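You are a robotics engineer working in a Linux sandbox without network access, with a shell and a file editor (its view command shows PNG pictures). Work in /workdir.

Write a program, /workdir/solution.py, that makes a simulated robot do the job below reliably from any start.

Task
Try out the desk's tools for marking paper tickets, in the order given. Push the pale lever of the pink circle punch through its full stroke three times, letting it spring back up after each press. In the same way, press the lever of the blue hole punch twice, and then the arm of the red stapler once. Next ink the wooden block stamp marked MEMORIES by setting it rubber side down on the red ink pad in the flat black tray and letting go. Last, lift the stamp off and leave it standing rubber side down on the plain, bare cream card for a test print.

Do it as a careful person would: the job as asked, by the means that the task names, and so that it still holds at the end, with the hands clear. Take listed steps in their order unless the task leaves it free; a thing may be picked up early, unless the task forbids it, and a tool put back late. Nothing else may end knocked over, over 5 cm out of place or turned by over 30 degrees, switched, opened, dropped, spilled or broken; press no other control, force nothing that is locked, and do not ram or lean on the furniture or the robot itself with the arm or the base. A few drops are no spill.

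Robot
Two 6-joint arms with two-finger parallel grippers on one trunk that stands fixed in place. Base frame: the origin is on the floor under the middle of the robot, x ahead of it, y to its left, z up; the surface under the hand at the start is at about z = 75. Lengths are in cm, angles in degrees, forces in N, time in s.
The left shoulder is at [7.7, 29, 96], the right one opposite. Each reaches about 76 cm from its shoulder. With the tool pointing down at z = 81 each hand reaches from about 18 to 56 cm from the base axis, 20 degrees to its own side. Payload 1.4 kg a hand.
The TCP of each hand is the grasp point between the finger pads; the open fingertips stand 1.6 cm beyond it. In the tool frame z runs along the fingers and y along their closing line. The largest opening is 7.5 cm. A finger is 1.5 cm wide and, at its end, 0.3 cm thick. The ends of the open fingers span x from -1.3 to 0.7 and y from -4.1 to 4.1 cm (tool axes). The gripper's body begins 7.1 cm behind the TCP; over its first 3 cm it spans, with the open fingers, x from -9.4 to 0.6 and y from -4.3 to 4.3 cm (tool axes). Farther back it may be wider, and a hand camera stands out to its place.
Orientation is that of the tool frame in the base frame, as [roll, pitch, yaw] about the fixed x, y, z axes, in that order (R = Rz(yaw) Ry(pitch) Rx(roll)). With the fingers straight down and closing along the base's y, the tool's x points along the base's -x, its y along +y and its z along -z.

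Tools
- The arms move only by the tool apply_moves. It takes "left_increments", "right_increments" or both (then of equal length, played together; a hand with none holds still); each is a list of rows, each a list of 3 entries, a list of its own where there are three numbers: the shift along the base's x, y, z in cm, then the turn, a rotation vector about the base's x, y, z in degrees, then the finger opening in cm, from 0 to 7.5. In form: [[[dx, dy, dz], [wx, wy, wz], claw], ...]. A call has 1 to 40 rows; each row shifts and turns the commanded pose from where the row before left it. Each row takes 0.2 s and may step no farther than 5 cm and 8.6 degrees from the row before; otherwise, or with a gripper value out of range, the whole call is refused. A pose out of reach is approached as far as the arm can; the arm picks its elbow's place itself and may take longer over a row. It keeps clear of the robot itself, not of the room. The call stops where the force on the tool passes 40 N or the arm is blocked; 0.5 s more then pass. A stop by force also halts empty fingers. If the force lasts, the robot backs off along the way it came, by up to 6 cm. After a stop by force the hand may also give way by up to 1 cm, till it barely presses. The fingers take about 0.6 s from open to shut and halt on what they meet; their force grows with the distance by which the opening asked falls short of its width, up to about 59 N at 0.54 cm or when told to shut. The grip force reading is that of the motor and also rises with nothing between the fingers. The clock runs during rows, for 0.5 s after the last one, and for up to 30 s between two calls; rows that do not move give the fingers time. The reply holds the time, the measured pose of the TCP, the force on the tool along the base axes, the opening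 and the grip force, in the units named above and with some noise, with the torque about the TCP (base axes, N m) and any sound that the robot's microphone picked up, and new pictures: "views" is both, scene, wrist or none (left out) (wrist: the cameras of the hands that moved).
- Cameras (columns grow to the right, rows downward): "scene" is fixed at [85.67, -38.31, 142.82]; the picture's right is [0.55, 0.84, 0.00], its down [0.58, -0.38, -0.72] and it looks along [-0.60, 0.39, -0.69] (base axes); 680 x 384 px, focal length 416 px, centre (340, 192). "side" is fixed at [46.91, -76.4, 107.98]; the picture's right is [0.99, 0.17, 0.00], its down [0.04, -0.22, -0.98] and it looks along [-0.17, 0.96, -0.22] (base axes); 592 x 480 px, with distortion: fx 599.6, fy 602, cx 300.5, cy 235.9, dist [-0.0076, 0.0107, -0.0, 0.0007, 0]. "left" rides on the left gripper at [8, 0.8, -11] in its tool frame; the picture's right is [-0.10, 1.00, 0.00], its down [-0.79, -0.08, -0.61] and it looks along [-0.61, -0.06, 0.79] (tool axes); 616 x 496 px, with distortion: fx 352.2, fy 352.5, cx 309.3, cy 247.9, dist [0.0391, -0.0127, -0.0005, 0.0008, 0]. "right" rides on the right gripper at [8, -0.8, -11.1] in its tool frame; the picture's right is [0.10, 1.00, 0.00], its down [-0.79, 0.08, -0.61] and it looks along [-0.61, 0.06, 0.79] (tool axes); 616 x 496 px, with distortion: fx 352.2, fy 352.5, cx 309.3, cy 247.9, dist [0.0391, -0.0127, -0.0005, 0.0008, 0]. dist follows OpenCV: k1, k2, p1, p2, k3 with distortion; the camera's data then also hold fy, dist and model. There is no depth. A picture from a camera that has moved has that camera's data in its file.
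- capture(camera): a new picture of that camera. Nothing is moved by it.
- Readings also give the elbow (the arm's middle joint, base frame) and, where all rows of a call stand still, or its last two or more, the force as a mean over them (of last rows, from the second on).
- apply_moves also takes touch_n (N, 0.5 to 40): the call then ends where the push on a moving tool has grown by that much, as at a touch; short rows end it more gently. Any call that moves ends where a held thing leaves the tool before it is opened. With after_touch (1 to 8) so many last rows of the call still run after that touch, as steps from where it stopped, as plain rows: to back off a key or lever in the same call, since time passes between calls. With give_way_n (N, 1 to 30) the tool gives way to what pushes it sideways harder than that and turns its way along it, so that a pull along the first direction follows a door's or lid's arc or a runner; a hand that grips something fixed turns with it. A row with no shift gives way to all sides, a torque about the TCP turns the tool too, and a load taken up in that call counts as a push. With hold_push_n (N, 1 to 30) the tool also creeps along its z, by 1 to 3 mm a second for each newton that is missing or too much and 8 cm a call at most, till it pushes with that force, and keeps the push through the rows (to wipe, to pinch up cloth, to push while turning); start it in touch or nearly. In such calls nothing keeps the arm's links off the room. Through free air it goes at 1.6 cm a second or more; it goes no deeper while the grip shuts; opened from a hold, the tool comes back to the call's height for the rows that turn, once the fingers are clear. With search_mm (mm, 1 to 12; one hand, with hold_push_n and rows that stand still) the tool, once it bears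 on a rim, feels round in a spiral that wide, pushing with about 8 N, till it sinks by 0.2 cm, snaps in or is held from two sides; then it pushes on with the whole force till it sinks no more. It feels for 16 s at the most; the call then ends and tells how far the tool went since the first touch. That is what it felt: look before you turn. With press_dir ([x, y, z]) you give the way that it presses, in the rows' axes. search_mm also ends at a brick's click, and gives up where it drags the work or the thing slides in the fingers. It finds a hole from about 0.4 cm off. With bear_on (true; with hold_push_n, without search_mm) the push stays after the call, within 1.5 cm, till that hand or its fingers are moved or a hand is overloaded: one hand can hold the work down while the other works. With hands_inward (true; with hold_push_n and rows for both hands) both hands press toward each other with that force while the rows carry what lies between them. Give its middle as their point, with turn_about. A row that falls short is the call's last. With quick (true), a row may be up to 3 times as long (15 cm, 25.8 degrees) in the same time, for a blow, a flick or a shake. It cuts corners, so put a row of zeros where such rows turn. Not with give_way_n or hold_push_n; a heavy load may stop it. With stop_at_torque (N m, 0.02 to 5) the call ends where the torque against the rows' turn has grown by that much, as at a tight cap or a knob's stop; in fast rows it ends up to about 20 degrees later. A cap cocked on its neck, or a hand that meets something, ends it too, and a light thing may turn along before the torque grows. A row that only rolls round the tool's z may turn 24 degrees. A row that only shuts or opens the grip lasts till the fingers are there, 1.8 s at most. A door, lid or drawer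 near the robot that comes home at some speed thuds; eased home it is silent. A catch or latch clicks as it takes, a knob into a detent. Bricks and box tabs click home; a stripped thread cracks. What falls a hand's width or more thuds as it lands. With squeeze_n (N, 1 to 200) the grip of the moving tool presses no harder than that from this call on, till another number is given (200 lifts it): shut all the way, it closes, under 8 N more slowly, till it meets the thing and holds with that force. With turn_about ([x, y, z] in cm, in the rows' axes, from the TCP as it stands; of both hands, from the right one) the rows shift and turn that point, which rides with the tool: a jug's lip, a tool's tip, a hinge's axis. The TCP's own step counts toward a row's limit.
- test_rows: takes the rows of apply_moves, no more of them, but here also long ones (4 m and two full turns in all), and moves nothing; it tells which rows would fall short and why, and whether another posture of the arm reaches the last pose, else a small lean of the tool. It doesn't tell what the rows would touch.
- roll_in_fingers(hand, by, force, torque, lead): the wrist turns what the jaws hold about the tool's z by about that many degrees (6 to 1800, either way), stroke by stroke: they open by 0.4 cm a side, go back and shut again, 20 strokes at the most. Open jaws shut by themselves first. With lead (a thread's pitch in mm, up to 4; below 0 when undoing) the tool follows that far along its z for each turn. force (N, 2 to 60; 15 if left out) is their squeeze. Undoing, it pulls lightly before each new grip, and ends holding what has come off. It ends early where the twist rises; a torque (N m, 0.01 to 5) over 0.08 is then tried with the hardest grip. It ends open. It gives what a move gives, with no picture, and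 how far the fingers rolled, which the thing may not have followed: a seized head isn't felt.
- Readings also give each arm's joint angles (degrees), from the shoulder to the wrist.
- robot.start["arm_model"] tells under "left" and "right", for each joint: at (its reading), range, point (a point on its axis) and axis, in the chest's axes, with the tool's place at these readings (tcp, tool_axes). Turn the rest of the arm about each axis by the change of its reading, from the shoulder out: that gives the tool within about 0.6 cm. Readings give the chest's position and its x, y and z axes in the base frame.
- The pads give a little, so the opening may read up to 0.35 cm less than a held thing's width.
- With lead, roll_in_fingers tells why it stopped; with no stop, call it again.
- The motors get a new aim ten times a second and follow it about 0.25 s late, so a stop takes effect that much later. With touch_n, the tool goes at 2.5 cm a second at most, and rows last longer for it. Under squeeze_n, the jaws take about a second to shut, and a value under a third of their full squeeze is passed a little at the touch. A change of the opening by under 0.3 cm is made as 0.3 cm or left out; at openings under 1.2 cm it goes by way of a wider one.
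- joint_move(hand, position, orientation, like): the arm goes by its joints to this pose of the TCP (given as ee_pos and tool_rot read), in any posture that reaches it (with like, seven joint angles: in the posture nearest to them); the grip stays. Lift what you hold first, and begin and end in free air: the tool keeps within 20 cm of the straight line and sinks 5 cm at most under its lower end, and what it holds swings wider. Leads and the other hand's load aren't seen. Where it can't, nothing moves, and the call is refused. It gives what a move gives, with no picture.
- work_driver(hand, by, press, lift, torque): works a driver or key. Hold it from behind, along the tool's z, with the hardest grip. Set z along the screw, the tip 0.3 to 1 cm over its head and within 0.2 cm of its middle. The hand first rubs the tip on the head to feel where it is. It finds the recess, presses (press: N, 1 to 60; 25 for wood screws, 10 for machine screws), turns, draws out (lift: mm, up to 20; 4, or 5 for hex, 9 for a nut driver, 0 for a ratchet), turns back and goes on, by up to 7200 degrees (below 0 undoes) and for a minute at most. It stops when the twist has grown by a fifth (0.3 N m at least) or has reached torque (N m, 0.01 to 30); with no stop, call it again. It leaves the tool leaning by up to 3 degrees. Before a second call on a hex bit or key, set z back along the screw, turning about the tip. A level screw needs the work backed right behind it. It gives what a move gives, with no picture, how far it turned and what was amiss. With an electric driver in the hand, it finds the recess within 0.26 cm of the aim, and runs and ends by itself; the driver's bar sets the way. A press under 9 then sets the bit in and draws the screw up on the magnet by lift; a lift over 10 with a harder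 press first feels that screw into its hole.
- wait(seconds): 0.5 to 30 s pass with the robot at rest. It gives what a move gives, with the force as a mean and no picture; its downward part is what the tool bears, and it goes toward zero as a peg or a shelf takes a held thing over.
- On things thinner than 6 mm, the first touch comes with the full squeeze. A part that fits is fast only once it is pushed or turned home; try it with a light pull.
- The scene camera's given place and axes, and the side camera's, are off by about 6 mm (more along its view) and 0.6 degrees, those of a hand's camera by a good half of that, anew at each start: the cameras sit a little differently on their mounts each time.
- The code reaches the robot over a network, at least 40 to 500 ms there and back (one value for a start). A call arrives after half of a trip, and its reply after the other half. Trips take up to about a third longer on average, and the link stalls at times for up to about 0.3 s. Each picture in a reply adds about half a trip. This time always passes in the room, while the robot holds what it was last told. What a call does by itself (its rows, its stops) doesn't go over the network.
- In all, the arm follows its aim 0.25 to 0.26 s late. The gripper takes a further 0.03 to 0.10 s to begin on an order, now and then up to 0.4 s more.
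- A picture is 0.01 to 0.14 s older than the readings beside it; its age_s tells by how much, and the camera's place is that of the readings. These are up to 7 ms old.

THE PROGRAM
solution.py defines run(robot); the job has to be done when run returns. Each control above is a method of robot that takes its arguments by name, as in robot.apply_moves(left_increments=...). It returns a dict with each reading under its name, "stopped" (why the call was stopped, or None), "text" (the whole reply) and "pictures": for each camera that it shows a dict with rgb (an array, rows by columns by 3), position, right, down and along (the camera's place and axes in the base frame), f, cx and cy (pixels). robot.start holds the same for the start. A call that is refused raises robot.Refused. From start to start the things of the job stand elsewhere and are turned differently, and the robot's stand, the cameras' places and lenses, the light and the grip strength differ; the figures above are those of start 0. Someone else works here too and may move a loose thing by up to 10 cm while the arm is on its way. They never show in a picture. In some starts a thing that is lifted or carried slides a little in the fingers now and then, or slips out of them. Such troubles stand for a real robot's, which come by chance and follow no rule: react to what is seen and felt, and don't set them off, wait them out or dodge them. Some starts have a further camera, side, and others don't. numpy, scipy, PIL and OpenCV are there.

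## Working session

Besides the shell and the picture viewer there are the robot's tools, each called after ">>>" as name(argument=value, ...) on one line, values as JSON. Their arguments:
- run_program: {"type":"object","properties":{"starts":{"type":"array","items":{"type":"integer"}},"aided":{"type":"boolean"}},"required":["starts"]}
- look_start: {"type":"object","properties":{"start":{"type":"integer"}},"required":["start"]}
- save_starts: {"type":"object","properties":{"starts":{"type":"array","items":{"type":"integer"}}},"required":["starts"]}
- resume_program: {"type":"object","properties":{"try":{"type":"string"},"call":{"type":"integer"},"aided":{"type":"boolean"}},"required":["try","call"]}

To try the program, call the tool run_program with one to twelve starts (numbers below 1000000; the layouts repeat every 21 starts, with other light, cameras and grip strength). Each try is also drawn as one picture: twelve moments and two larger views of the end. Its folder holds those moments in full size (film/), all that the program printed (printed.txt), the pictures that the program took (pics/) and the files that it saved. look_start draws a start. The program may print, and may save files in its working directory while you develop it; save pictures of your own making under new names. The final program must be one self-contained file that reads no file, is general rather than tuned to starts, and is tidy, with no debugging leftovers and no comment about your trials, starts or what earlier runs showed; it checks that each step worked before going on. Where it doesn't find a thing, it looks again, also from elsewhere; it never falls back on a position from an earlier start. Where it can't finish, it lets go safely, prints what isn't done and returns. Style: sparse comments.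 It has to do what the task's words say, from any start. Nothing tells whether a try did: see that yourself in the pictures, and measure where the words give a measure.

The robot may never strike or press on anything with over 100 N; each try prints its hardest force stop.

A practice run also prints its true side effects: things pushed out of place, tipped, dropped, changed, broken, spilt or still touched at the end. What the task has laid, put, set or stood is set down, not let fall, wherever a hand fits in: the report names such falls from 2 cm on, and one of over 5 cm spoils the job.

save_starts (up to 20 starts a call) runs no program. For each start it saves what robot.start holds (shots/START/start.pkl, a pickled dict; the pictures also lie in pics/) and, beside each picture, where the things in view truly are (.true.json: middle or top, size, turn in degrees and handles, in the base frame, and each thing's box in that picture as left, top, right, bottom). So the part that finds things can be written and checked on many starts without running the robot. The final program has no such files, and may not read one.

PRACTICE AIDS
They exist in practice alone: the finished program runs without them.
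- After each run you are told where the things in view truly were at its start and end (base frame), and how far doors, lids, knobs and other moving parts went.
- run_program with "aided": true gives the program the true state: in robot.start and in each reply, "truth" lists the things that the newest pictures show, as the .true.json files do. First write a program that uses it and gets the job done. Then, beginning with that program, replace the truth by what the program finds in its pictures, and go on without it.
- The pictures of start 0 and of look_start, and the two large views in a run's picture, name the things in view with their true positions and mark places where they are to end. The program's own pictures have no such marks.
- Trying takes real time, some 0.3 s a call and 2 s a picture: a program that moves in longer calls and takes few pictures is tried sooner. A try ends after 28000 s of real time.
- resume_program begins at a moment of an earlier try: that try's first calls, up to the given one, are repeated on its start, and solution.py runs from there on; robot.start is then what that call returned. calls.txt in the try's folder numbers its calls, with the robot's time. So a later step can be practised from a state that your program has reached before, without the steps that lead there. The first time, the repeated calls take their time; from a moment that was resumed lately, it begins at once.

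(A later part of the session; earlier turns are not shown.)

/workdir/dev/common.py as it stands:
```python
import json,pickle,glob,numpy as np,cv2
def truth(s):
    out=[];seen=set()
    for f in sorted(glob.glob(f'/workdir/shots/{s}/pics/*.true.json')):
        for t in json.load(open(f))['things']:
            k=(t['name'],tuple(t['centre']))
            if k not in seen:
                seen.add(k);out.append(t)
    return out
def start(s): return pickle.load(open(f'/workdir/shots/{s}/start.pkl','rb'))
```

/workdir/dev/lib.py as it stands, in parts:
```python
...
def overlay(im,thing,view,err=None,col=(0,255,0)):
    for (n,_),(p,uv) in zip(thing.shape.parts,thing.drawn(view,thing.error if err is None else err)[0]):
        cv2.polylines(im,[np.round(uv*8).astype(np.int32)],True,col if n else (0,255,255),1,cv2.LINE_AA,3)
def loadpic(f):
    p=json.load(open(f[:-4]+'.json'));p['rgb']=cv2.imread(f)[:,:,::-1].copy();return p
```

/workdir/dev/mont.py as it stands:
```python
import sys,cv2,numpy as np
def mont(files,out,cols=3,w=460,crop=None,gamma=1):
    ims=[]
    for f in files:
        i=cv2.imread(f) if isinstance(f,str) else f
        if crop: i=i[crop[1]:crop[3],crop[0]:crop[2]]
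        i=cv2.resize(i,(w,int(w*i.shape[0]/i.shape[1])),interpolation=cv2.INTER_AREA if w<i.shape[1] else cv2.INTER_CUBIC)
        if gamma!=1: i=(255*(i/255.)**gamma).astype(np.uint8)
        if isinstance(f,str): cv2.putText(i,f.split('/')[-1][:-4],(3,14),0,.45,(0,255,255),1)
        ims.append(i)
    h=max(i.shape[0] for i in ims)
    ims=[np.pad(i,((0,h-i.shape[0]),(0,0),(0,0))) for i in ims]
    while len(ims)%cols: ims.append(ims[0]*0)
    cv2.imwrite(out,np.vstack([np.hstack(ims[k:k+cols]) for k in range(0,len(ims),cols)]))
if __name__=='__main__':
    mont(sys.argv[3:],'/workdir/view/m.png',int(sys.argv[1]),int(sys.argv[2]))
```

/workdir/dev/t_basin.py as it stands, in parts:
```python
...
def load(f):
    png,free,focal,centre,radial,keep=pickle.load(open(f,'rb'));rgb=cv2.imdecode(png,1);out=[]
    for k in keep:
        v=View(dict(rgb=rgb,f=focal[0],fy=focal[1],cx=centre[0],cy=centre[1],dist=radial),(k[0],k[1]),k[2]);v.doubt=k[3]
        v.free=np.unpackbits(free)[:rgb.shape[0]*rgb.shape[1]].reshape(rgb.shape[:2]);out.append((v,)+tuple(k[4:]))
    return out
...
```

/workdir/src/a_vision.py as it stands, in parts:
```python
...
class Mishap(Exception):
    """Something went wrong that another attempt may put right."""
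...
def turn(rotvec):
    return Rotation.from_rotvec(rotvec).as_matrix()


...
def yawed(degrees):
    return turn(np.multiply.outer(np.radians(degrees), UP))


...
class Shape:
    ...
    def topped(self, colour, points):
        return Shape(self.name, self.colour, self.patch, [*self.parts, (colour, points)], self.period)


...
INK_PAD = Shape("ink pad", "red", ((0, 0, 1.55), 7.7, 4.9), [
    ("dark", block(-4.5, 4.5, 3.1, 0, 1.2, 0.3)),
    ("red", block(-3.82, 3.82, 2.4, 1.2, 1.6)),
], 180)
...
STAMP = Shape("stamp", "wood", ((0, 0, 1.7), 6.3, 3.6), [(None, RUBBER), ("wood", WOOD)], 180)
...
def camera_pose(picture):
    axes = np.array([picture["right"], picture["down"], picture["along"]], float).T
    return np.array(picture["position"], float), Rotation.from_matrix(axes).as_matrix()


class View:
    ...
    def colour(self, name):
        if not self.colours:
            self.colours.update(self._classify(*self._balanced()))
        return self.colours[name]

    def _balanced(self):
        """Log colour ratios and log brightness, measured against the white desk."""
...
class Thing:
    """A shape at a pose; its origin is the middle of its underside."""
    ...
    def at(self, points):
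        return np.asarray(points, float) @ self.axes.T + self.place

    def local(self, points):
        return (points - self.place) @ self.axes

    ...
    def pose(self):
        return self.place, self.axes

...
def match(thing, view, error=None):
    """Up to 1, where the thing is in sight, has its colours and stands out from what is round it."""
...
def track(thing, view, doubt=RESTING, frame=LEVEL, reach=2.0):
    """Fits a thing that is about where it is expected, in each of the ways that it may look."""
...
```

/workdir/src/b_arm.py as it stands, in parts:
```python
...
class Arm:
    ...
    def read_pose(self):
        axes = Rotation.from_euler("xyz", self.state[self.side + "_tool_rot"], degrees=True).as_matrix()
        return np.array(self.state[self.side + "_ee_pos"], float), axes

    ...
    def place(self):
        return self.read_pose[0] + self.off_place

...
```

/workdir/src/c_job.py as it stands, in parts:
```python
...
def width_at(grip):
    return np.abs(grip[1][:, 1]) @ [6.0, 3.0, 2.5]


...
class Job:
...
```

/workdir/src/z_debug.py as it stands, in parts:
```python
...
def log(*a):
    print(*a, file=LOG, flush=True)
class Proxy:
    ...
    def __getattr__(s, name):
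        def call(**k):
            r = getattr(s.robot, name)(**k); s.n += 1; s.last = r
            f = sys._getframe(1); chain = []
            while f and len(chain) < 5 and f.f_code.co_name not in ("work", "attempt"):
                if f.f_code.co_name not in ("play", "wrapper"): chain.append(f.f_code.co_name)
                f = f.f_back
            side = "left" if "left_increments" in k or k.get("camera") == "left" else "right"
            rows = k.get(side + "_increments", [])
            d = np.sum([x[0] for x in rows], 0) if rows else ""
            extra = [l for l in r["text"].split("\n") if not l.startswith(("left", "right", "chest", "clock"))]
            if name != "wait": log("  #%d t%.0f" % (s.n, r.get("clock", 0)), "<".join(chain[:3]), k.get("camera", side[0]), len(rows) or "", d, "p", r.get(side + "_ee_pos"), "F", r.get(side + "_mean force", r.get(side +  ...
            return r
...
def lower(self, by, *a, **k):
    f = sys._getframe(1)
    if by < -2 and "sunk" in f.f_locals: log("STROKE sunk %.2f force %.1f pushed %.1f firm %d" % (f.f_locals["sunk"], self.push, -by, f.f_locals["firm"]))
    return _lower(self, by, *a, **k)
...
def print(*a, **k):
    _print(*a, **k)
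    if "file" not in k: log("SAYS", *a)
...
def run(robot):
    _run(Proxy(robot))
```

View /workdir/view/m.png

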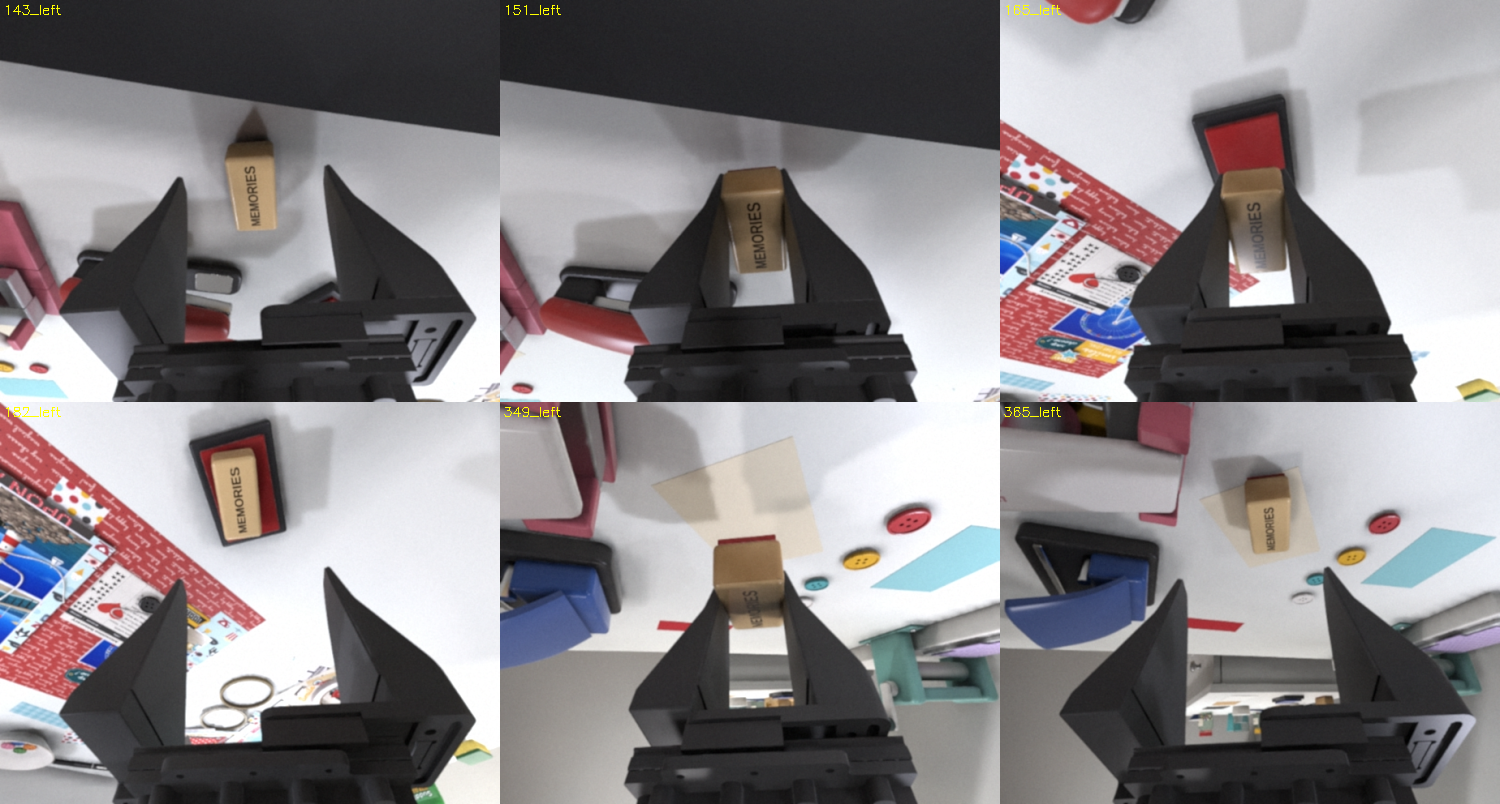

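>>> run_program(starts=[4207,4203,4220])

```text
start 4207: the program ran to its end; ended at 333 s after 204 calls; force stops 0; side effects: none; picture: runs/031_start4207/film.png
truly, at the start (base frame, cm): punch lever middle [39.5, -5.0, 80.8], turned to -14.0 degrees (shut -14.0, open 0.0); hole punch lever middle [38.0, -22.0, 80.8], turned to -0.0 degrees (shut 0.0, open 16.0); stapler arm middle [37.0, 9.9, 79.1], turned to -0.0 degrees (shut 0.0, open 9.0); rubber stamp middle [25.3, 17.0, 76.2], turned -167.0 degrees; red ink pad middle [40.5, 27.8, 75.8], turned 56.0 degrees; card middle [52.9, -11.8, 75.0], turned -51.0 degrees; stapler middle [37.0, 10.0, 76.6], turned -90.0 degrees; hole punch middle [39.0, -22.0, 76.9], turned -90.0 degrees; card strip middle [53.0, -36.5, 75.0], turned -93.0 degrees; punch ram middle [39.0, -5.0, 78.8], slid to 1.22 (shut -0.1, open 1.4); circle punch middle [37.9, -5.0, 77.5], turned -90.0 degrees; card strip middle [36.2, -7.0, 76.2], turned -90.0 degrees; self-adhesive button middle [57.1, 27.5, 75.4], turned -70.0 degrees; short piece of twine middle [59.1, 28.7, 75.3]; heart sticker middle [60.3, 25.0, 75.2], turned -90.0 degrees; long piece of twine middle [62.8, 17.0, 75.5]
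truly, at the end (base frame, cm): punch lever middle [39.6, -5.0, 80.8], turned to -14.0 degrees (shut -14.0, open 0.0); hole punch lever middle [38.0, -22.0, 80.8], turned to -0.0 degrees (shut 0.0, open 16.0); stapler arm middle [37.0, 9.8, 79.1], turned to -0.0 degrees (shut 0.0, open 9.0); rubber stamp middle [53.3, -12.2, 76.3], turned -80.0 degrees; red ink pad middle [40.3, 27.8, 75.8], turned 56.0 degrees; card middle [52.9, -11.8, 75.0], turned -51.0 degrees; hole punch middle [39.1, -22.0, 76.9], turned -90.0 degrees; card strip middle [53.0, -36.5, 75.0], turned -93.0 degrees; black paper offcut middle [51.6, 58.6, 75.0], its own corners [[47.5, 59.3, 75.0], [50.8, 55.1, 75.0], [55.4, 57.5, 75.0], [52.6, 62.7, 75.0]], 100% lying open; film strip paper middle [54.3, 54.0, 75.0], its own corners [[51.6, 54.8, 75.0], [52.7, 51.6, 75.0], [57.0, 53.1, 75.0], [56.0, 56.4, 75.0]], 100% lying open; paper camera middle [54.3, 56.2, 75.2], its own corners [[52.5, 58.4, 75.2], [51.4, 55.8, 75.2], [56.1, 54.0, 75.2], [57.2, 56.5, 75.3]], 100% lying open; paper pennant middle [54.6, 56.7, 75.2], its own corners [[53.3, 56.7, 75.2], [53.3, 56.5, 75.2], [56.3, 55.5, 75.3], [55.4, 58.1, 75.2]], 100% lying open; white tape roll middle [54.4, 61.8, 75.7], turned -90.0 degrees; starry paper card middle [53.8, 62.6, 75.1], its own corners [[51.7, 66.1, 75.1], [51.2, 58.6, 75.1], [56.0, 59.1, 75.2], [56.2, 66.6, 75.2]], 100% lying open; paper ticket middle [54.5, 61.9, 75.2], its own corners [[52.6, 62.7, 75.2], [54.5, 59.7, 75.2], [56.4, 61.0, 75.3], [54.4, 64.0, 75.2]], 100% lying open; paper film frame middle [58.2, 55.6, 75.3], its own corners [[56.7, 56.2, 75.2], [57.1, 54.4, 75.2], [59.6, 55.1, 75.3], [59.2, 56.9, 75.3]], 100% lying open
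truly, parts that move: punch lever turns from -14 (shut) to 0 (open) degrees: -14 at the start, -14 to 0 on the way, -14 at the end; hole punch lever turns from 0 (shut) to 16 (open) degrees: -0 at the start, -0 to 16 on the way, -0 at the end; stapler arm turns from 0 (shut) to 9 (open) degrees: -0 at the start, -0 to 9 on the way, -0 at the end; punch ram slides from -1 (shut) to 14 (open) mm: 12.2 at the start, -0 to 12.2 on the way, 12.2 at the end

start 4203: the program ran to its end; ended at 393 s after 229 calls; force stops 1, the hardest at 40 N; side effects: none; picture: runs/031_start4203/film.png
truly, at the start (base frame, cm): punch lever middle [49.5, -5.0, 80.8], turned to -14.0 degrees (shut -14.0, open 0.0); hole punch lever middle [48.0, -22.0, 80.8], turned to -0.0 degrees (shut 0.0, open 16.0); stapler arm middle [47.0, 9.9, 79.1], turned to -0.0 degrees (shut 0.0, open 9.0); rubber stamp middle [38.4, 16.5, 76.2], turned -28.0 degrees; red ink pad middle [49.6, 29.5, 75.8], turned -51.0 degrees; card middle [62.5, -4.0, 75.0], turned 80.0 degrees; stapler middle [47.0, 10.0, 76.6], turned -90.0 degrees; punch ram middle [49.0, -5.0, 78.8], slid to 1.22 (shut -0.1, open 1.4); card strip middle [46.2, -7.0, 76.2], turned -90.0 degrees; circle punch middle [47.9, -5.0, 77.5], turned -90.0 degrees; hole punch middle [49.0, -22.0, 76.9], turned -90.0 degrees; card strip middle [63.0, -36.5, 75.0], turned -93.0 degrees
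truly, at the end (base frame, cm): punch lever middle [49.6, -5.0, 80.8], turned to -14.0 degrees (shut -14.0, open 0.0); hole punch lever middle [48.0, -22.0, 80.8], turned to -0.0 degrees (shut 0.0, open 16.0); stapler arm middle [47.0, 9.8, 79.1], turned to -0.0 degrees (shut 0.0, open 9.0); rubber stamp middle [63.3, -5.1, 76.3], turned -108.0 degrees; red ink pad middle [49.6, 29.4, 75.8], turned -51.0 degrees; card middle [62.9, -3.6, 75.0], turned 80.0 degrees; hole punch middle [49.1, -22.0, 76.9], turned -90.0 degrees
truly, parts that move: punch lever turns from -14 (shut) to 0 (open) degrees: -14 at the start, -14 to 0 on the way, -14 at the end; hole punch lever turns from 0 (shut) to 16 (open) degrees: -0 at the start, -0 to 16 on the way, -0 at the end; stapler arm turns from 0 (shut) to 9 (open) degrees: -0 at the start, -0 to 9 on the way, -0 at the end; punch ram slides from -1 (shut) to 14 (open) mm: 12.2 at the start, -0 to 12.2 on the way, 12.2 at the end

start 4220: the program ran to its end; ended at 359 s after 198 calls; force stops 0; side effects: none; picture: runs/031_start4220/film.png
truly, at the start (base frame, cm): punch lever middle [49.5, -5.0, 80.8], turned to -14.0 degrees (shut -14.0, open 0.0); hole punch lever middle [48.0, -22.0, 80.8], turned to -0.0 degrees (shut 0.0, open 16.0); stapler arm middle [47.0, 9.8, 79.1], turned to -0.0 degrees (shut 0.0, open 9.0); rubber stamp middle [41.4, 18.8, 76.2], turned 69.0 degrees; red ink pad middle [45.5, 37.6, 75.8], turned 20.0 degrees; card middle [68.9, -2.0, 75.0], turned -4.0 degrees; stapler middle [47.0, 10.0, 76.6], turned -90.0 degrees; punch ram middle [49.0, -5.0, 78.8], slid to 1.22 (shut -0.1, open 1.4); hole punch middle [49.0, -22.0, 76.9], turned -90.0 degrees;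 card strip middle [46.2, -7.0, 76.2], turned -90.0 degrees; circle punch middle [47.8, -5.0, 77.5], turned -90.0 degrees; card strip middle [63.0, -36.5, 75.0], turned -93.0 degrees
truly, at the end (base frame, cm): punch lever middle [49.7, -5.0, 80.8], turned to -14.0 degrees (shut -14.0, open 0.0); hole punch lever middle [48.0, -22.0, 80.8], turned to -0.0 degrees (shut 0.0, open 16.0); stapler arm middle [47.0, 9.8, 79.1], turned to -0.0 degrees (shut 0.0, open 9.0); rubber stamp middle [67.9, -1.3, 76.3], turned -26.0 degrees; red ink pad middle [45.0, 37.2, 75.8], turned 20.0 degrees; card middle [69.3, -2.2, 75.0], turned -4.0 degrees; hole punch middle [49.1, -22.0, 76.9], turned -90.0 degrees
truly, parts that move: punch lever turns from -14 (shut) to 0 (open) degrees: -14 at the start, -14 to 0 on the way, -14 at the end; hole punch lever turns from 0 (shut) to 16 (open) degrees: -0 at the start, -0 to 16 on the way, -0 at the end; stapler arm turns from 0 (shut) to 9 (open) degrees: -0 at the start, -0 to 9 on the way, -0 at the end; punch ram slides from -1 (shut) to 14 (open) mm: 12.2 at the start, -0 to 12.2 on the way, 12.2 at the end
```

```bash
cd /workdir/dev && cat lib.py && cat t_basin.py | head -30 && cat ../runs/030_start4207/pics/182_left.json && grep -E "FIT|GRIP|CLOSE|DOWN|grip|off|SURVEY" ../runs/031_start4207/log.txt | tail -52 | cut -c1-200
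```

```text
import sys,glob,json,types
from common import *
from mont import mont
src=''.join(open(f).read()+'\n\n' for f in sorted(glob.glob('/workdir/src/[a-y]_*.py')))
exec(compile(src,'/workdir/src/all','exec'),globals())
np.set_printoptions(precision=2,suppress=True,linewidth=200)
NAMES={'circle punch':'circle punch','hole punch':'hole punch','stapler':'stapler','ink pad':'red ink pad','stamp':'rubber stamp','card':'card'}
def true_thing(shape,T):
    t=T[NAMES[shape.name]];yaw=t['yaw']+{'circle punch':-90,'hole punch':-90,'stapler':180}.get(shape.name,0)
    return Thing(shape,[t['centre'][0],t['centre'][1],t['foot_top_z'][0]],yawed(yaw))
def true_world(s):
    T={t['name']:t for t in truth(s)};return {sh:true_thing(sh,T) for sh in THINGS if NAMES[sh.name] in T}
def overlay(im,thing,view,err=None,col=(0,255,0)):
    for (n,_),(p,uv) in zip(thing.shape.parts,thing.drawn(view,thing.error if err is None else err)[0]):
        cv2.polylines(im,[np.round(uv*8).astype(np.int32)],True,col if n else (0,255,255),1,cv2.LINE_AA,3)
def loadpic(f):
    p=json.load(open(f[:-4]+'.json'));p['rgb']=cv2.imread(f)[:,:,::-1].copy();return p
from lib import *
import pickle
from multiprocessing import Pool
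cv2.setNumThreads(1)
SH={s.name:s for s in THINGS}
def load(f):
    png,free,focal,centre,radial,keep=pickle.load(open(f,'rb'));rgb=cv2.imdecode(png,1);out=[]
    for k in keep:
        v=View(dict(rgb=rgb,f=focal[0],fy=focal[1],cx=centre[0],cy=centre[1],dist=radial),(k[0],k[1]),k[2]);v.doubt=k[3]
        v.free=np.unpackbits(free)[:rgb.shape[0]*rgb.shape[1]].reshape(rgb.shape[:2]);out.append((v,)+tuple(k[4:]))
    return out
def one(f):
    items=load(f)
    if len(items)!=1: return []
    v,name,place,axes,error,guess,tag=items[0]
    if tag!='sight': return []
    sh=SH[name];ref=track(Thing(sh,place,axes),v);rng=np.random.default_rng(len(f)+int(f[-6:-4]));out=[]
    for k in range(2):
        a=rng.uniform(0,6.3);g=ref.nudged(np.r_[0,0,rng.normal()*0.08,2.8*np.cos(a),2.8*np.sin(a),0]);row=[]
        t=track(g,v);c=best_of([t,track(climb(g,v),v)]) if t.score<0.88 else t
        s=best_of([t,search(sh,v)]) if t.score<0.6 else t
        b=best_of([c,search(sh,v)]) if c.score<0.8 else c
        out.append((name,f,ref.score,[(x.score,np.linalg.norm(x.place-ref.place)) for x in (t,s,c,b)]))
    return out
if __name__=='__main__':
    fs=sorted(f for p in sys.argv[1:] for f in glob.glob('/workdir/runs/%s/fit*.pkl'%p))
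    R=sum(Pool(2).map(one,fs),[])
    for n in SH:
        r=[x for x in R if x[0]==n];a=np.array([x[3] for x in r]);bad=a[:,:,1]>1
        print(n,len(r),'ref',np.percentile([x[2] for x in r],[0,5,20,50]),'bad track/old/climb/new',bad.sum(0),'bad scores new',np.sort(a[bad[:,3],3,0])[::-1][:8])
{"position": [36.53, 19.82, 99.39], "right": [-0.7095, 0.7012, 0.0699], "down": [0.5576, 0.498, 0.6642], "along": [0.4308, 0.5103, -0.7443], "f": 352.2, "cx": 309.3, "cy": 247.9, "fy": 352.5, "dist": [0.0391, -0.0127, -0.0005, 0.0008, 0], "model": "radial", "age_s": 0.023}FIT 6 sight hole punch 0.93 [ 39.06 -21.53  75.  ] yaw 179 pitch 0 err [0.08 0.31] 0.04
   off [-0.01 -0.   -0.31] [-0.12  3.25  0.06] change 0.10133505040380747
FIT 7 sight hole punch 0.93 [ 39.11 -21.48  75.  ] yaw 179 pitch 0 err [-0.05 -0.01] -0.00
   off [-0.01 -0.   -0.31] [-0.17  3.25  0.06] change 0.05557602452315861
FIT 8 sight stapler 0.94 [36.92  9.38 75.  ] yaw 91 pitch -0 err [1.81 0.23] -0.28
   off [-0.    0.01 -0.28] [1.81 0.23 0.  ] change 1.2933484570334297
FIT 9 sight stapler 0.94 [36.99  9.42 75.  ] yaw 91 pitch -0 err [-0.4   0.08] -0.14
   off [-0.    0.01 -0.43] [ 1.41  0.31 -0.  ] change 0.1627654442755873
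GRIP 0.1s left [0.   0.   2.25] head -78 tilt -0 w6 direct 0.01 handing inf
FIT 10 sight stamp 0.96 [24.59 16.68 75.  ] yaw -166 pitch 0 err [2.45 0.09] 0.34
   off [ 0.    0.   -0.09] [3.86 0.4  0.  ] change 0.7461368105903129
GRIP 0.0s left [-2.1   0.    2.25] head 14 tilt -0 w3 direct 0.00 handing inf
FIT 11 sight stamp 0.96 [25.18 16.5  75.  ] yaw 14 pitch 0 err [-0.83  0.83] 0.26
   off [-0.    0.    0.17] [ 3.03  1.23 -0.03] change 0.6793774155346746
CLOSE left grip [-2.1   0.    2.25] head 0 tilt -0 F [-0.1, 1.1, 1.4] w 2.92
FIT 12 hold stamp 0.96 [24.79 16.83 77.24] yaw 16 pitch 2 err [-0.  0.] 0.00
    grip [-2.03 -0.03  2.62] head -1 tilt -3
FIT 13 sight ink pad 0.93 [40.49 27.95 75.  ] yaw 57 pitch 0 err [-1.77  0.15] 0.01
   off [-0.    0.    0.18] [ 1.26  1.38 -0.04] change 0.8924454559645749
FIT 14 sight ink pad 0.94 [40.7  27.08 75.  ] yaw 58 pitch 0 err [-6.7  -3.74] -0.61
   off [-0.    0.   -0.42] [-5.43 -2.37 -0.14] change 1.1282359436572553
FIT 15 sight ink pad 0.93 [40.58 26.88 75.  ] yaw 58 pitch 0 err [-0.2   0.74] 0.22
   off [-0.    0.01 -0.21] [-5.63 -1.62 -0.1 ] change 0.3230339160057664
FIT 16 hold stamp* 0.87 [40.63 27.05 79.92] yaw 51 pitch -3 err [ 0. -0.] 0.00
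    grip [-2.21  0.03  2.79] head -1 tilt -1
DOWN miss -0.85 head 50 tilt 0 room [6.01] leeway 7.8
FIT 17 sight ink pad 0.76 [41.34 27.13 75.  ] yaw 57 pitch 0 err [ 3.16 -0.84] 0.30
FIT 17 sight stamp 0.95 [41.46 26.37 76.6 ] yaw 47 pitch -0 err [0. 0.] 0.00
   off [-0.   -0.    0.09] [-2.47 -2.46 -0.18] change 0.7962613905651018
GRIP 0.6s right [0.  0.  2.1] head 47 tilt 50 w3 direct 0.26 handing inf
FIT 18 sight ink pad 0.79 [39.81 29.78 75.  ] yaw 54 pitch 0 err [-3.63 -1.5 ] -1.50
FIT 18 sight stamp 0.93 [40.07 28.91 76.6 ] yaw 46 pitch -0 err [ 0. -0.] 0.00
   off [ 0.    0.01 -1.81] [-3.8   1.75 -0.09] change 3.419867598889192
GRIP 0.3s right [-0.8  0.   2.1] head 46 tilt 50 w3 direct 0.26 handing inf
FIT 19 sight ink pad 0.83 [39.46 29.75 75.  ] yaw 54 pitch 0 err [-0.89 -0.84] -0.36
FIT 19 sight stamp* 0.91 [39.73 28.88 76.6 ] yaw 46 pitch -0 err [-0. -0.] -0.00
   off [ 0.    0.01 -2.17] [-4.69  0.91 -0.12] change 0.49327633197457854
CLOSE right grip [-0.8  0.   2.1] head 0 tilt 50 F [-0.7, -0.8, 1.8] w 2.9
FIT 20 hold stamp* 0.92 [39.82 29.14 79.99] yaw 45 pitch -1 err [-0. -0.] -0.00
    grip [-1.   -0.03  1.89] head 0 tilt 51
FIT 21 sight card 0.93 [ 52.94 -10.75  75.  ] yaw 128 pitch -0 err [ 5.65 -0.15] 1.33
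   off [-0.    0.02 -0.83] [ 0.96  0.77 -0.11] change 2.018824929442654
FIT 22 sight card 0.95 [ 52.77 -11.59  75.  ] yaw 129 pitch -0 err [-0.22  1.06] 0.60
   off [-0.    0.02 -0.23] [ 0.74  1.83 -0.12] change 1.0492677775231627
FIT 23 sight card 0.97 [ 52.78 -11.64  75.  ] yaw 129 pitch -0 err [-0.27  0.24] 0.00
   off [-0.    0.03 -0.23] [ 0.47  2.07 -0.13] change 0.056068718743306406
FIT 24 hold stamp 0.94 [ 52.63 -11.88  78.14] yaw 99 pitch -2 err [ 0. -0.] 0.00
    grip [-0.76 -0.02  1.94] head 0 tilt 52
DOWN miss -0.24 head 100 tilt 50 room [1.69] leeway 4.5
FIT 25 sight card 0.93 [ 52.9  -11.21  75.  ] yaw 128 pitch -0 err [-0.7   1.34] -0.28
FIT 25 sight stamp 0.82 [ 53.34 -11.64  75.  ] yaw 100 pitch 0 err [-0. -0.] -0.00
   off [-0.    0.02 -0.52] [-0.24  3.41 -0.14] change 0.37752047043480735
```

```bash
cd /workdir/dev && cat common.py | head -30 && cat > replay.py <<'EOF'
"""Replays a try's pictures to the current program, with ideal moves in between: replay.py RUN [max picture]"""
import os,sys
from lib import *
run_dir='/workdir/runs/'+sys.argv[1];stop=int(sys.argv[2]) if len(sys.argv)>2 else 9999
os.makedirs('/workdir/view/replay',exist_ok=True);os.chdir('/workdir/view/replay');os.system('rm -f fit*')
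class Done(Exception): pass
class Replay:
    class Refused(Exception): pass
    def __init__(s):
        k=int(sys.argv[1].split('start')[1]);s0=start(k%21);fs=sorted(glob.glob(run_dir+'/pics/*.png'))
        name=lambda f:f[:-4].split('_')[-1]
        first={name(f):loadpic(f) for f in fs if f.split('/')[-1].startswith('000')};s.queue=[(name(f),f) for f in fs if not f.split('/')[-1].startswith('000')]
        s.pose={};s.w={};s.mount={};s.start=dict(s0,pictures=first)
        for h in('left','right'):
            p=np.array(s0[h+'_ee_pos']);a=Rotation.from_euler('xyz',s0[h+'_tool_rot'],degrees=True).as_matrix()
            cp,ca=camera_pose(s0['pictures'][h]);s.mount[h]=((cp-p)@a,a.T@ca);s.w[h]=7.5;s.snap(h,first[h])
        s.start.update({k:v for k,v in s.reply().items() if k!='pictures'})
    def snap(s,h,pic):
        cp,ca=camera_pose(pic);a=ca@s.mount[h][1].T;s.pose[h]=[cp-a@s.mount[h][0],a]
    def reply(s):
        r={'stopped':None,'text':'','pictures':{}}
        for h,(p,a) in s.pose.items():
            r[h+'_ee_pos']=np.array(p);r[h+'_tool_rot']=list(Rotation.from_matrix(a).as_euler('xyz',degrees=True));r[h+'_gripper_width']=s.w[h];r[h+'_wrist_force']=[0,0,0]
        return r
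    def wait(s,seconds):
        if not s.queue or int(s.queue[0][1].split('/')[-1][:3])>stop: raise Done
        c,f=s.queue[0]
        if c in s.pose: s.snap(c,loadpic(f))
        return s.reply()
    def capture(s,camera):
        if not s.queue: raise Done
        c,f=s.queue.pop(0);log('PIC',f.split('/')[-1])
        if c!=camera: log('DIVERGED wanted',camera);raise Done
        return {'text':'','pictures':{c:loadpic(f)}}
    def apply_moves(s,**k):
        for key,rows in k.items():
            h=key.split('_')[0]
            for d,w,g in rows:
                s.pose[h]=[s.pose[h][0]+d,turn(np.radians(w))@s.pose[h][1]]
                if g>0 or s.w[h]>3.5 and not s.closing: s.w[h]=g
        return s.reply()
R=Replay.__new__(Replay);R.closing=False;R.__init__()
Job.stroke=lambda s,arm,home,force:True
Job.set_down=lambda s,arm,h:arm.lower(h-0.4-arm.place[2])
_close=Job.close_on
def close_on(s,arm,grip):
    R.closing=True;R.w[arm.side]=width_at(grip)-0.1
    try: _close(s,arm,grip)
    finally: R.closing=False
Job.close_on=close_on
_apply=Replay.apply_moves
def apply_moves(s,**k):
    keep={h:w for h,w in s.w.items() if abs(w-2.9)<1e-6 or abs(w-5.9)<0.05 and w!=round(w,3)};r=_apply(s,**k)
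    for key,rows in k.items():
        h=key.split('_')[0]
        if rows[-1][2]==0 and (R.closing or any(a.side==h and a.grip for a in JOB[0].arms)): s.w[h]=HELD[h]
    return s.reply()
HELD={};JOB=[]
def close_on2(s,arm,grip):
    HELD[arm.side]=width_at(grip)-0.1;close_on(s,arm,grip)
Job.close_on=close_on2;Replay.apply_moves=apply_moves
_init=Job.__init__
def init(s,r): JOB.append(s);_init(s,r)
Job.__init__=init
SKIP=False
exec(compile(open('/workdir/src/z_debug.py').read(),'z','exec'),globals())
if os.environ.get('PATCH'): exec(open('/workdir/dev/'+os.environ['PATCH']).read(),globals())
try: run(R)
except Done: pass
EOF
OMP_NUM_THREADS=1 python3 replay.py 030_start4207; grep -E "^(FIT|GRIP|CLOSE|SAYS|SURVEY|PIC|DIV)|grip|off" ../view/replay/log.txt | tail -n +30 | cut -c1-260
```

```text
import json,pickle,glob,numpy as np,cv2
def truth(s):
    out=[];seen=set()
    for f in sorted(glob.glob(f'/workdir/shots/{s}/pics/*.true.json')):
        for t in json.load(open(f))['things']:
            k=(t['name'],tuple(t['centre']))
            if k not in seen:
                seen.add(k);out.append(t)
    return out
def start(s): return pickle.load(open(f'/workdir/shots/{s}/start.pkl','rb'))
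Trying again: the ink pad is not where it was.
Trying again: the hand does not come to rest over the ink pad.
PIC 155_left.png
   off [-0.   -0.    0.12] [ 1.98  1.25 -0.03] change 1.289688603871228
PIC 160_left.png
   off [-0.    0.   -0.45] [-5.32 -2.36 -0.04] change 1.2706391332618703
PIC 163_left.png
   off [-0.    0.01 -0.19] [-5.44 -1.56  0.  ] change 0.2675285830936259
PIC 165_left.png
    grip [-2.28  0.    2.12] head -0 tilt 0
PIC 182_left.png
   off [-0.    0.01 -0.19] [-5.44 -1.56  0.  ] change None
PIC 184_scene.png
PIC 185_side.png
PIC 188_left.png
PIC 191_left.png
PIC 195_left.png
PIC 199_left.png
PIC 204_right.png
PIC 207_right.png
PIC 210_right.png
PIC 215_right.png
SURVEY 3.7s circle punch [38.05 -5.3  75.  ] 179 0.95; hole punch [ 39.36 -22.62  75.  ] 178 0.93; stapler [37.08  9.47 75.  ] 92 0.94; card [ 53.17 -12.42  75.  ] 130 0.94; stamp [40.67 26.89 76.6 ] 51 0.00; ink pad [67.93 19.91 75.  ] -3 0.53;
GRIP 0.2s left [-0.8   0.    2.12] head 51 tilt 45 w3 direct 0.01 handing inf
PIC 221_left.png
   off [0.   0.01 0.64] [-4.58 -2.24 -0.04] change 2.3688967840470356
GRIP 0.2s left [-1.5   0.    2.12] head 51 tilt 45 w3 direct 0.01 handing 8223.67
PIC 225_left.png
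   off [0.   0.01 0.3 ] [-2.09 -0.42 -0.59] change 1.1496815374523321
PIC 228_left.png
   off [0.   0.   0.22] [-0.55  0.22 -0.61] change 0.696286122702457
CLOSE left grip [-1.5   0.    2.12] head 0 tilt 45 F [0, 0, 0] w 2.9
PIC 236_left.png
    grip [-1.97  0.03  2.15] head -0 tilt 46
PIC 239_left.png
   off [ 0.01 -0.   -1.5 ] [-1.48 -0.15 -0.63] change 1.9521985932908896
PIC 242_left.png
   off [ 0.01 -0.01 -1.14] [ 0.2   5.19 -0.56] change 1.1733757311611805
PIC 244_left.png
   off [ 0.01 -0.01 -1.17] [ 0.66  7.14 -0.55] change 1.2085987198290673
PIC 264_left.png
   off [ 0.   -0.01 -0.49] [ 0.51  5.19 -0.55] change 1.6455266832946989
PIC 268_left.png
    grip [-1.95  0.01  2.13] head -0 tilt 48
PIC 269_scene.png
DIVERGED wanted left
   off [ 0.   -0.01 -0.49] [ 0.51  5.19 -0.55] change None
```

```bash
cd /workdir/dev && python3 - <<'EOF'
s=open('replay.py').read()
s=s.replace("from lib import *\n","exec(open('/workdir/dev/lib.py').read())\n")
open('replay.py','w').write(s)
open('p_all.py','w').write('''
_r2=refine
def refine(thing,view,*a,**k):
    f=_r2(thing,view,*a,**k);log('   refine',f.shape.name,len(f.shape.parts),'%.2f raw %.2f'%(f.score,match(f,view,f.error)),thing.place,'->',f.place,'%.0f'%f.yaw,np.degrees(f.error[:3]),f.error[3:]);return f
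''')
EOF
PATCH=p_all.py OMP_NUM_THREADS=1 python3 replay.py 030_start4207; awk '/PIC 165/,/PIC 204/' ../view/replay/log.txt | grep -v "^  #" | cut -c1-200; grep FIT ../view/replay/log.txt | tail -22 | cut -c1-150
```

```text
Trying again: the ink pad is not where it was.
Trying again: the hand does not come to rest over the ink pad.
PIC 165_left.png
   refine stamp 2 0.63 raw 0.63 [40.66 27.1  80.23] -> [40.66 27.1  80.23] 51 [0. 0. 0.] [0. 0. 0.]
   refine stamp 3 0.86 raw 0.86 [40.66 27.1  80.23] -> [40.66 27.1  80.23] 51 [0. 0. 0.] [0. 0. 0.]
FIT 16 hold stamp* 0.86 [40.66 27.1  80.23] yaw 51 pitch -1 err [0. 0.] 0.00
    grip [-2.28  0.    2.12] head -0 tilt 0
DOWN miss 3.40 head 51 tilt 0 room [6.76] leeway 6.6
PIC 182_left.png
   refine ink pad 3 0.24 raw 0.24 [40.67 26.89 75.  ] -> [39.34 28.01 75.  ] 51 [ 2.84 -0.73  0.04] [ 0.01 -0.01  0.63]
   refine ink pad 3 0.24 raw 0.24 [40.67 26.89 75.  ] -> [39.34 28.01 75.  ] 51 [ 2.84 -0.73  0.04] [ 0.01 -0.01  0.63]
   refine ink pad 3 0.24 raw 0.24 [38.87 26.89 75.  ] -> [39.34 28.   75.  ] 51 [ 2.78 -0.76  0.05] [-0.   -0.01  0.64]
   refine ink pad 2 0.39 raw 0.39 [52.6 22.  75. ] -> [51.65 22.3  75.  ] 89 [0.54 2.1  0.01] [ 0.   -0.   -0.13]
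   refine ink pad 2 0.27 raw 0.27 [52. 32. 75.] -> [51.84 31.86 75.  ] 89 [0.07 1.86 0.03] [ 0.   0.  -0.3]
   refine ink pad 2 0.25 raw 0.25 [52. 27. 75.] -> [51.91 27.81 75.  ] 89 [0.22 1.47 0.02] [ 0.   -0.   -0.22]
FIT 17 sight ink pad 0.39 [51.65 22.3  75.  ] yaw 89 pitch -0 err [0.54 2.1 ] -0.13
   off [-0.    0.01 -0.19] [-5.44 -1.56  0.  ] change None
SAYS Trying again: the ink pad is not where it was.
PIC 184_scene.png
   refine ink pad 2 0.37 raw 0.37 [75.  10.1 75. ] -> [74.89  9.81 75.  ] 85 [-0.  0. -0.] [ 0.  0. -0.]
   refine ink pad 2 0.37 raw 0.37 [50.  12.7 75. ] -> [50.11 12.12 75.  ] 89 [ 0.  0. -0.] [-0.  0.  0.]
   refine ink pad 2 0.33 raw 0.33 [51.5 24.7 75. ] -> [51.19 22.6  75.  ] 84 [ 0.  0. -0.] [0. 0. 0.]
PIC 185_side.png
   refine ink pad 2 0.49 raw 0.49 [53.5 25.5 75. ] -> [53.66 25.45 75.  ] 85 [ 0. -0. -0.] [-0.  0. -0.]
   refine ink pad 2 0.36 raw 0.36 [52.5 14.4 75. ] -> [52.72 15.4  75.  ] 84 [-0.  0.  0.] [-0. -0.  0.]
   refine ink pad 2 0.43 raw 0.43 [44. 28. 75.] -> [44.21 27.66 75.  ] 146 [-0.  0. -0.] [-0.  0.  0.]
PIC 188_left.png
   refine ink pad 2 0.40 raw 0.40 [41.9  3.4 75. ] -> [41.59  3.4  75.  ] 90 [-0.   -0.01  0.01] [ 0. -0.  0.]
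   refine ink pad 2 0.40 raw 0.40 [42.   3.4 75. ] -> [41.6  3.4 75. ] 90 [-0.01 -0.02  0.02] [ 0. -0.  0.]
   refine ink pad 2 0.31 raw 0.31 [53.6 22.  75. ] -> [51.9  23.54 75.  ] 91 [ 0.12  1.92 -0.01] [ 0.01 -0.01 -0.12]
PIC 191_left.png
   refine ink pad 2 0.53 raw 0.53 [67.8 20.1 75. ] -> [67.93 19.91 75.  ] -3 [ 0.62 -0.22  0.02] [-0.    0.    0.01]
   refine ink pad 2 0.44 raw 0.44 [39.  3. 75.] -> [42.14  2.51 75.  ] 93 [-2.   -6.58 -0.03] [-0.02  0.    0.7 ]
   refine ink pad 2 0.42 raw 0.42 [50.5 10.1 75. ] -> [52.71 10.12 75.  ] 88 [ 1.16 -3.12 -0.01] [-0.01 -0.    0.27]
PIC 195_left.png
   refine ink pad 2 0.42 raw 0.42 [51.6 10.6 75. ] -> [52.07 10.64 75.  ] 88 [ 1.22 -1.37  0.  ] [-0.   -0.    0.02]
   refine ink pad 2 0.33 raw 0.33 [52.2 10.  75. ] -> [51.59 10.65 75.  ] 41 [0.32 1.56 0.  ] [ 0.   -0.   -0.36]
   refine ink pad 2 0.30 raw 0.30 [51.5 23.9 75. ] -> [51.95 24.75 75.  ] 88 [ 0.25 -0.09  0.02] [-0.   -0.   -0.01]
PIC 199_left.png
   refine ink pad 2 0.42 raw 0.42 [53.6 20.6 75. ] -> [53.26 21.24 75.  ] 88 [ 0.3   0.59 -0.  ] [ 0.   -0.    0.01]
   refine ink pad 2 0.41 raw 0.41 [53.6  8.2 75. ] -> [52.5   9.33 75.  ] 88 [0.85 1.04 0.02] [ 0.01 -0.01 -0.1 ]
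   refine ink pad 2 0.37 raw 0.37 [39.   5.6 75. ] -> [38.3   4.28 75.  ] 98 [-0.4   0.12  0.08] [0.   0.01 0.04]
PIC 204_right.png
FIT 5 sight hole punch 0.92 [ 39.13 -21.54  75.  ] yaw 178 pitch 0 err [2.04 0.93] 0.07
FIT 6 sight hole punch 0.93 [ 39.09 -21.58  75.  ] yaw 179 pitch 0 err [0.02 0.3 ] 0.05
FIT 7 sight hole punch 0.93 [ 39.13 -21.6   75.  ] yaw 178 pitch 0 err [-0.08  0.06] -0.03
FIT 8 sight stapler 0.94 [37.03  9.43 75.  ] yaw 91 pitch -0 err [1.74 0.24] -0.31
FIT 9 sight stapler 0.94 [37.03  9.42 75.  ] yaw 92 pitch -0 err [-0.34  0.36] -0.15
FIT 10 sight stamp 0.96 [24.62 16.69 75.  ] yaw -166 pitch 0 err [2.45 0.13] 0.38
FIT 11 sight stamp 0.96 [25.17 16.44 75.  ] yaw 14 pitch 0 err [-0.74  0.91] 0.26
FIT 12 hold stamp* 0.61 [24.81 16.89 77.6 ] yaw 15 pitch -1 err [0. 0.] -0.00
FIT 13 sight ink pad 0.93 [40.65 28.05 75.  ] yaw 57 pitch 0 err [-1.14 -0.4 ] -0.05
FIT 14 sight ink pad 0.94 [40.72 27.09 75.  ] yaw 59 pitch 0 err [-7.3 -3.6] -0.57
FIT 15 sight ink pad 0.93 [40.67 26.89 75.  ] yaw 58 pitch 0 err [-0.12  0.8 ] 0.25
FIT 16 hold stamp* 0.86 [40.66 27.1  80.23] yaw 51 pitch -1 err [0. 0.] 0.00
FIT 17 sight ink pad 0.39 [51.65 22.3  75.  ] yaw 89 pitch -0 err [0.54 2.1 ] -0.13
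FIT 18 sight stamp 0.95 [42.44 24.79 76.6 ] yaw 51 pitch -0 err [ 0.86 -0.68] 0.83
FIT 19 sight stamp* 0.93 [41.86 25.68 76.6 ] yaw 51 pitch -0 err [2.5  1.79] -0.34
FIT 20 sight stamp* 0.94 [41.94 25.96 76.6 ] yaw 51 pitch -0 err [1.54 0.63] -0.08
FIT 21 hold stamp* 0.92 [41.39 26.3  78.51] yaw 52 pitch -7 err [0. 0.] 0.00
FIT 22 sight ink pad 0.47 [67.17 22.39 75.  ] yaw -4 pitch -0 err [-0.93 -0.36] -1.72
FIT 23 sight ink pad 0.45 [67.06 23.05 75.  ] yaw -5 pitch 0 err [1.71 5.33] 0.36
FIT 24 sight ink pad 0.47 [66.85 23.11 75.  ] yaw -5 pitch 0 err [0.47 1.94] -0.03
FIT 25 sight ink pad 0.46 [68.29 23.18 75.  ] yaw -4 pitch 0 err [-0.16 -1.94] 0.68
FIT 26 hold stamp* 0.93 [63.75 22.52 83.88] yaw -4 pitch -17 err [ 0. -0.] 0.00
```

```bash
cd /workdir/dev && python3 - <<'EOF'
from t_basin import *
items=load('/workdir/view/replay/fit17.pkl');v,name,place,axes,error,guess,tag=items[0]
v.free[:]=np.where(np.mgrid[0:496,0:616][0]<200,1,v.free)
known=Thing(INK_PAD,[40.67,26.89,75],yawed(58));st=Thing(STAMP,[40.67,26.89,76.6],yawed(51))
g=Thing(INK_PAD.topped(None,known.local(st.at(STAMP.points))),*known.pose)
f=track(g,v);print(f.score,f.place,f.yaw)
im=v.rgb[:,:,::-1].copy();overlay(im,f,v)
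ch,l=v._balanced()
for (x,y) in ((325,100),(255,80),(280,50),(345,130),(290,110),(450,100)):
    c=ch[y,x];print((x,y),v.rgb[y,x],'hue %.0f str %.2f light %.2f'%(np.degrees(np.arctan2(c[1],c[0])),np.hypot(*c),l[y,x]))
ims=[im]+[cv2.cvtColor((v.colour(n)*255).astype(np.uint8),cv2.COLOR_GRAY2BGR) for n in ('red','dark','wood')]
mont(ims,'/workdir/view/m.png',4,380,(200,0,390,200))
EOF
```

```text
0.24003092154907135 [39.32 28.04 75.  ] 50.936017548982896
(325, 100) [80 20 20] hue -0 str 1.25 light -1.09
(255, 80) [109  33  37] hue 3 str 1.13 light -0.79
(280, 50) [52 35 37] hue 5 str 0.39 light -1.45
(345, 130) [39 38 41] hue 68 str 0.04 light -1.72
(290, 110) [108  90  65] hue -60 str 0.36 light -0.71
(450, 100) [220 221 225] hue -104 str 0.00 light -0.08
```

View /workdir/view/m.png

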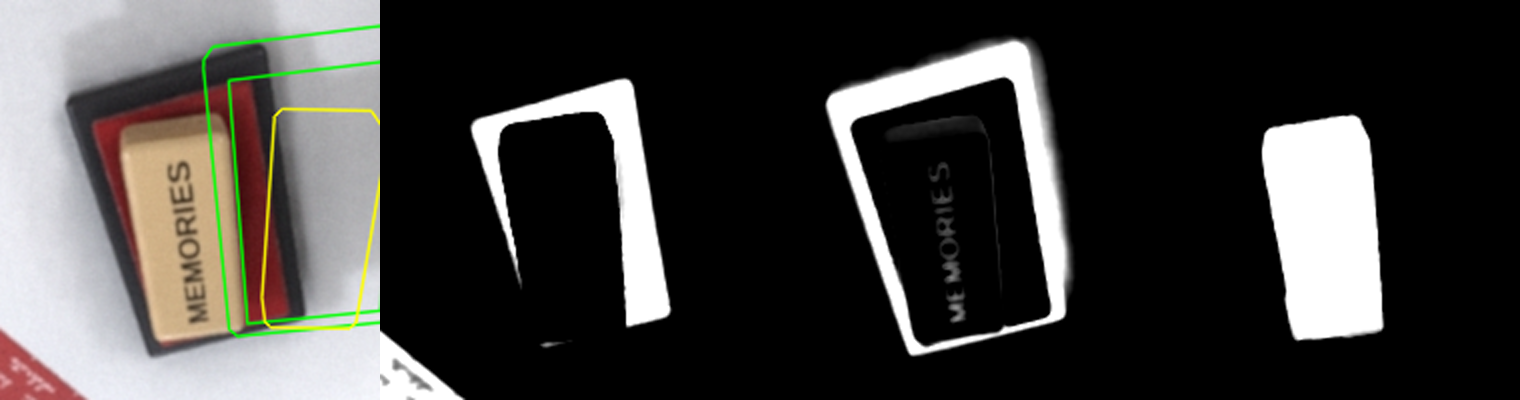

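```bash
cd /workdir/dev && python3 - <<'EOF'
s=open('replay.py').read()
s=s.replace("SKIP=False\n","""_sight=Job.sight
def sight(s,arm,shape):
    arm.state=R.wait(0.5);return _sight(s,arm,shape)
Job.sight=sight
FAIL=[int(x) for x in os.environ.get('NOREST','').split()]
def set_down(s,arm,h):
    if any(f<int(R.queue[0][1].split('/')[-1][:3])<f+25 for f in FAIL): raise Mishap('no rest')
    arm.lower(h-0.4-arm.place[2])
Job.set_down=set_down
SKIP=False
""")
s=s.replace("""    def apply_moves(s,**k):
        for key""","""    def apply_moves(s,**k):
        for key""")
s=s.replace("def capture(s,camera):","def capture(s,camera):")
open('replay.py','w').write(s)
EOF
NOREST=244 OMP_NUM_THREADS=1 python3 replay.py 030_start4207; awk '/PIC 299/,/XXX/' ../view/replay/log.txt | grep -v "^  #" | cut -c1-200
```

```text
Trying again: the ink pad is not where it was.
Trying again: no rest.
Trying again: the ink pad is not where it was.
Trying again: the card has been moved.
PIC 299_left.png
FIT 28 sight ink pad 0.92 [41.56 26.74 75.  ] yaw 57 pitch -0 err [ 2.64 -3.62] 1.13
   off [ 0.01 -0.01 -0.01] [ 2.86  1.58 -0.43] change 1.1966530302432363
PIC 303_left.png
FIT 29 sight ink pad 0.90 [41.61 26.52 75.  ] yaw 57 pitch -0 err [-0.3  -0.14] 0.24
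   off [ 0.01 -0.01  0.23] [ 2.56  1.44 -0.43] change 0.3259505840654816
PIC 306_left.png
FIT 30 hold stamp 0.94 [42.44 26.84 80.66] yaw 50 pitch -6 err [-0. -0.] 0.00
    grip [-1.91  0.03  2.21] head -0 tilt 52
DOWN miss 3.40 head 57 tilt 50 room [1.94] leeway 6.7
PIC 318_left.png
FIT 31 sight ink pad 0.87 [41.91 26.91 75.  ] yaw 58 pitch -0 err [ 0.07 -0.26] -0.14
FIT 31 sight stamp 0.96 [42.37 26.76 76.6 ] yaw 48 pitch -0 err [ 0. -0.] 0.00
   off [ 0.   -0.01  0.09] [ 2.62  1.19 -0.41] change 0.9486251567701548
GRIP 0.3s left [-0.8   0.    2.16] head 48 tilt 30 w3 direct 0.25 handing inf
PIC 321_left.png
FIT 32 sight ink pad 0.90 [41.92 26.91 75.  ] yaw 58 pitch -0 err [-0.02 -0.14] 0.01
FIT 32 sight stamp 0.96 [42.38 26.77 76.6 ] yaw 48 pitch -0 err [ 0. -0.] 0.00
   off [ 0.   -0.01  0.1 ] [ 2.6   1.05 -0.41] change 0.02498712200589025
GRIP 0.4s left [-0.8   0.    2.16] head 48 tilt 30 w3 direct 0.26 handing inf
PIC 326_left.png
FIT 33 sight ink pad 0.88 [41.9  26.73 75.  ] yaw 57 pitch -0 err [-0.17  0.46] 0.11
FIT 33 sight stamp* 0.93 [42.53 26.69 76.6 ] yaw 47 pitch -0 err [ 0. -0.] 0.00
   off [ 0.   -0.    0.21] [ 2.43  1.51 -0.42] change 0.19206579622849754
CLOSE left grip [-0.8   0.    2.16] head 0 tilt 30 F [0, 0, 0] w 2.9
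PIC 332_left.png
FIT 34 hold stamp* 0.94 [41.9  26.79 78.21] yaw 47 pitch -5 err [-0. -0.] 0.00
    grip [-1.05  0.09  2.56] head -0 tilt 34
PIC 335_left.png
FIT 35 sight card 0.96 [ 52.68 -12.58  75.  ] yaw 129 pitch 0 err [ 0.53 -0.93] -0.80
   off [ 0.   -0.01 -0.6 ] [ 2.96  0.58 -0.38] change None
SAYS Trying again: the card has been moved.
PIC 338_left.png
FIT 36 hold stamp* 0.88 [51.67 -5.26 85.69] yaw -77 pitch -2 err [ 0. -0.] 0.00
    grip [-1.14  0.09  2.61] head -0 tilt 32
PIC 342_left.png
FIT 37 sight card 0.98 [ 52.71 -12.64  75.  ] yaw 129 pitch 0 err [ 0.18 -0.01] -0.22
   off [ 0.   -0.01 -0.82] [ 3.14  0.57 -0.38] change 0.2334956987382559
PIC 347_left.png
FIT 38 sight card 0.96 [ 52.77 -12.48  75.  ] yaw 129 pitch 0 err [-0.91  0.19] -0.17
   off [ 0.   -0.01 -0.99] [ 2.24  0.76 -0.39] change 0.2358617398119204
PIC 349_left.png
FIT 39 hold stamp 0.92 [ 52.15 -11.25  78.66] yaw -66 pitch 4 err [0. 0.] -0.00
    grip [-0.6   0.03  2.27] head -0 tilt 28
DOWN miss 3.40 head -66 tilt 28 room [3.71] leeway 0.6
PIC 365_left.png
FIT 40 sight card 0.80 [ 52.9  -12.53  75.  ] yaw 130 pitch 0 err [ 0.91 -0.33] 0.18
FIT 40 sight stamp 0.89 [51.77 -9.94 75.  ] yaw 115 pitch -0 err [0. 0.] -0.00
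   off [ 0.   -0.01 -0.8 ] [ 3.15  0.43 -0.38] change 0.6187877260836196
```

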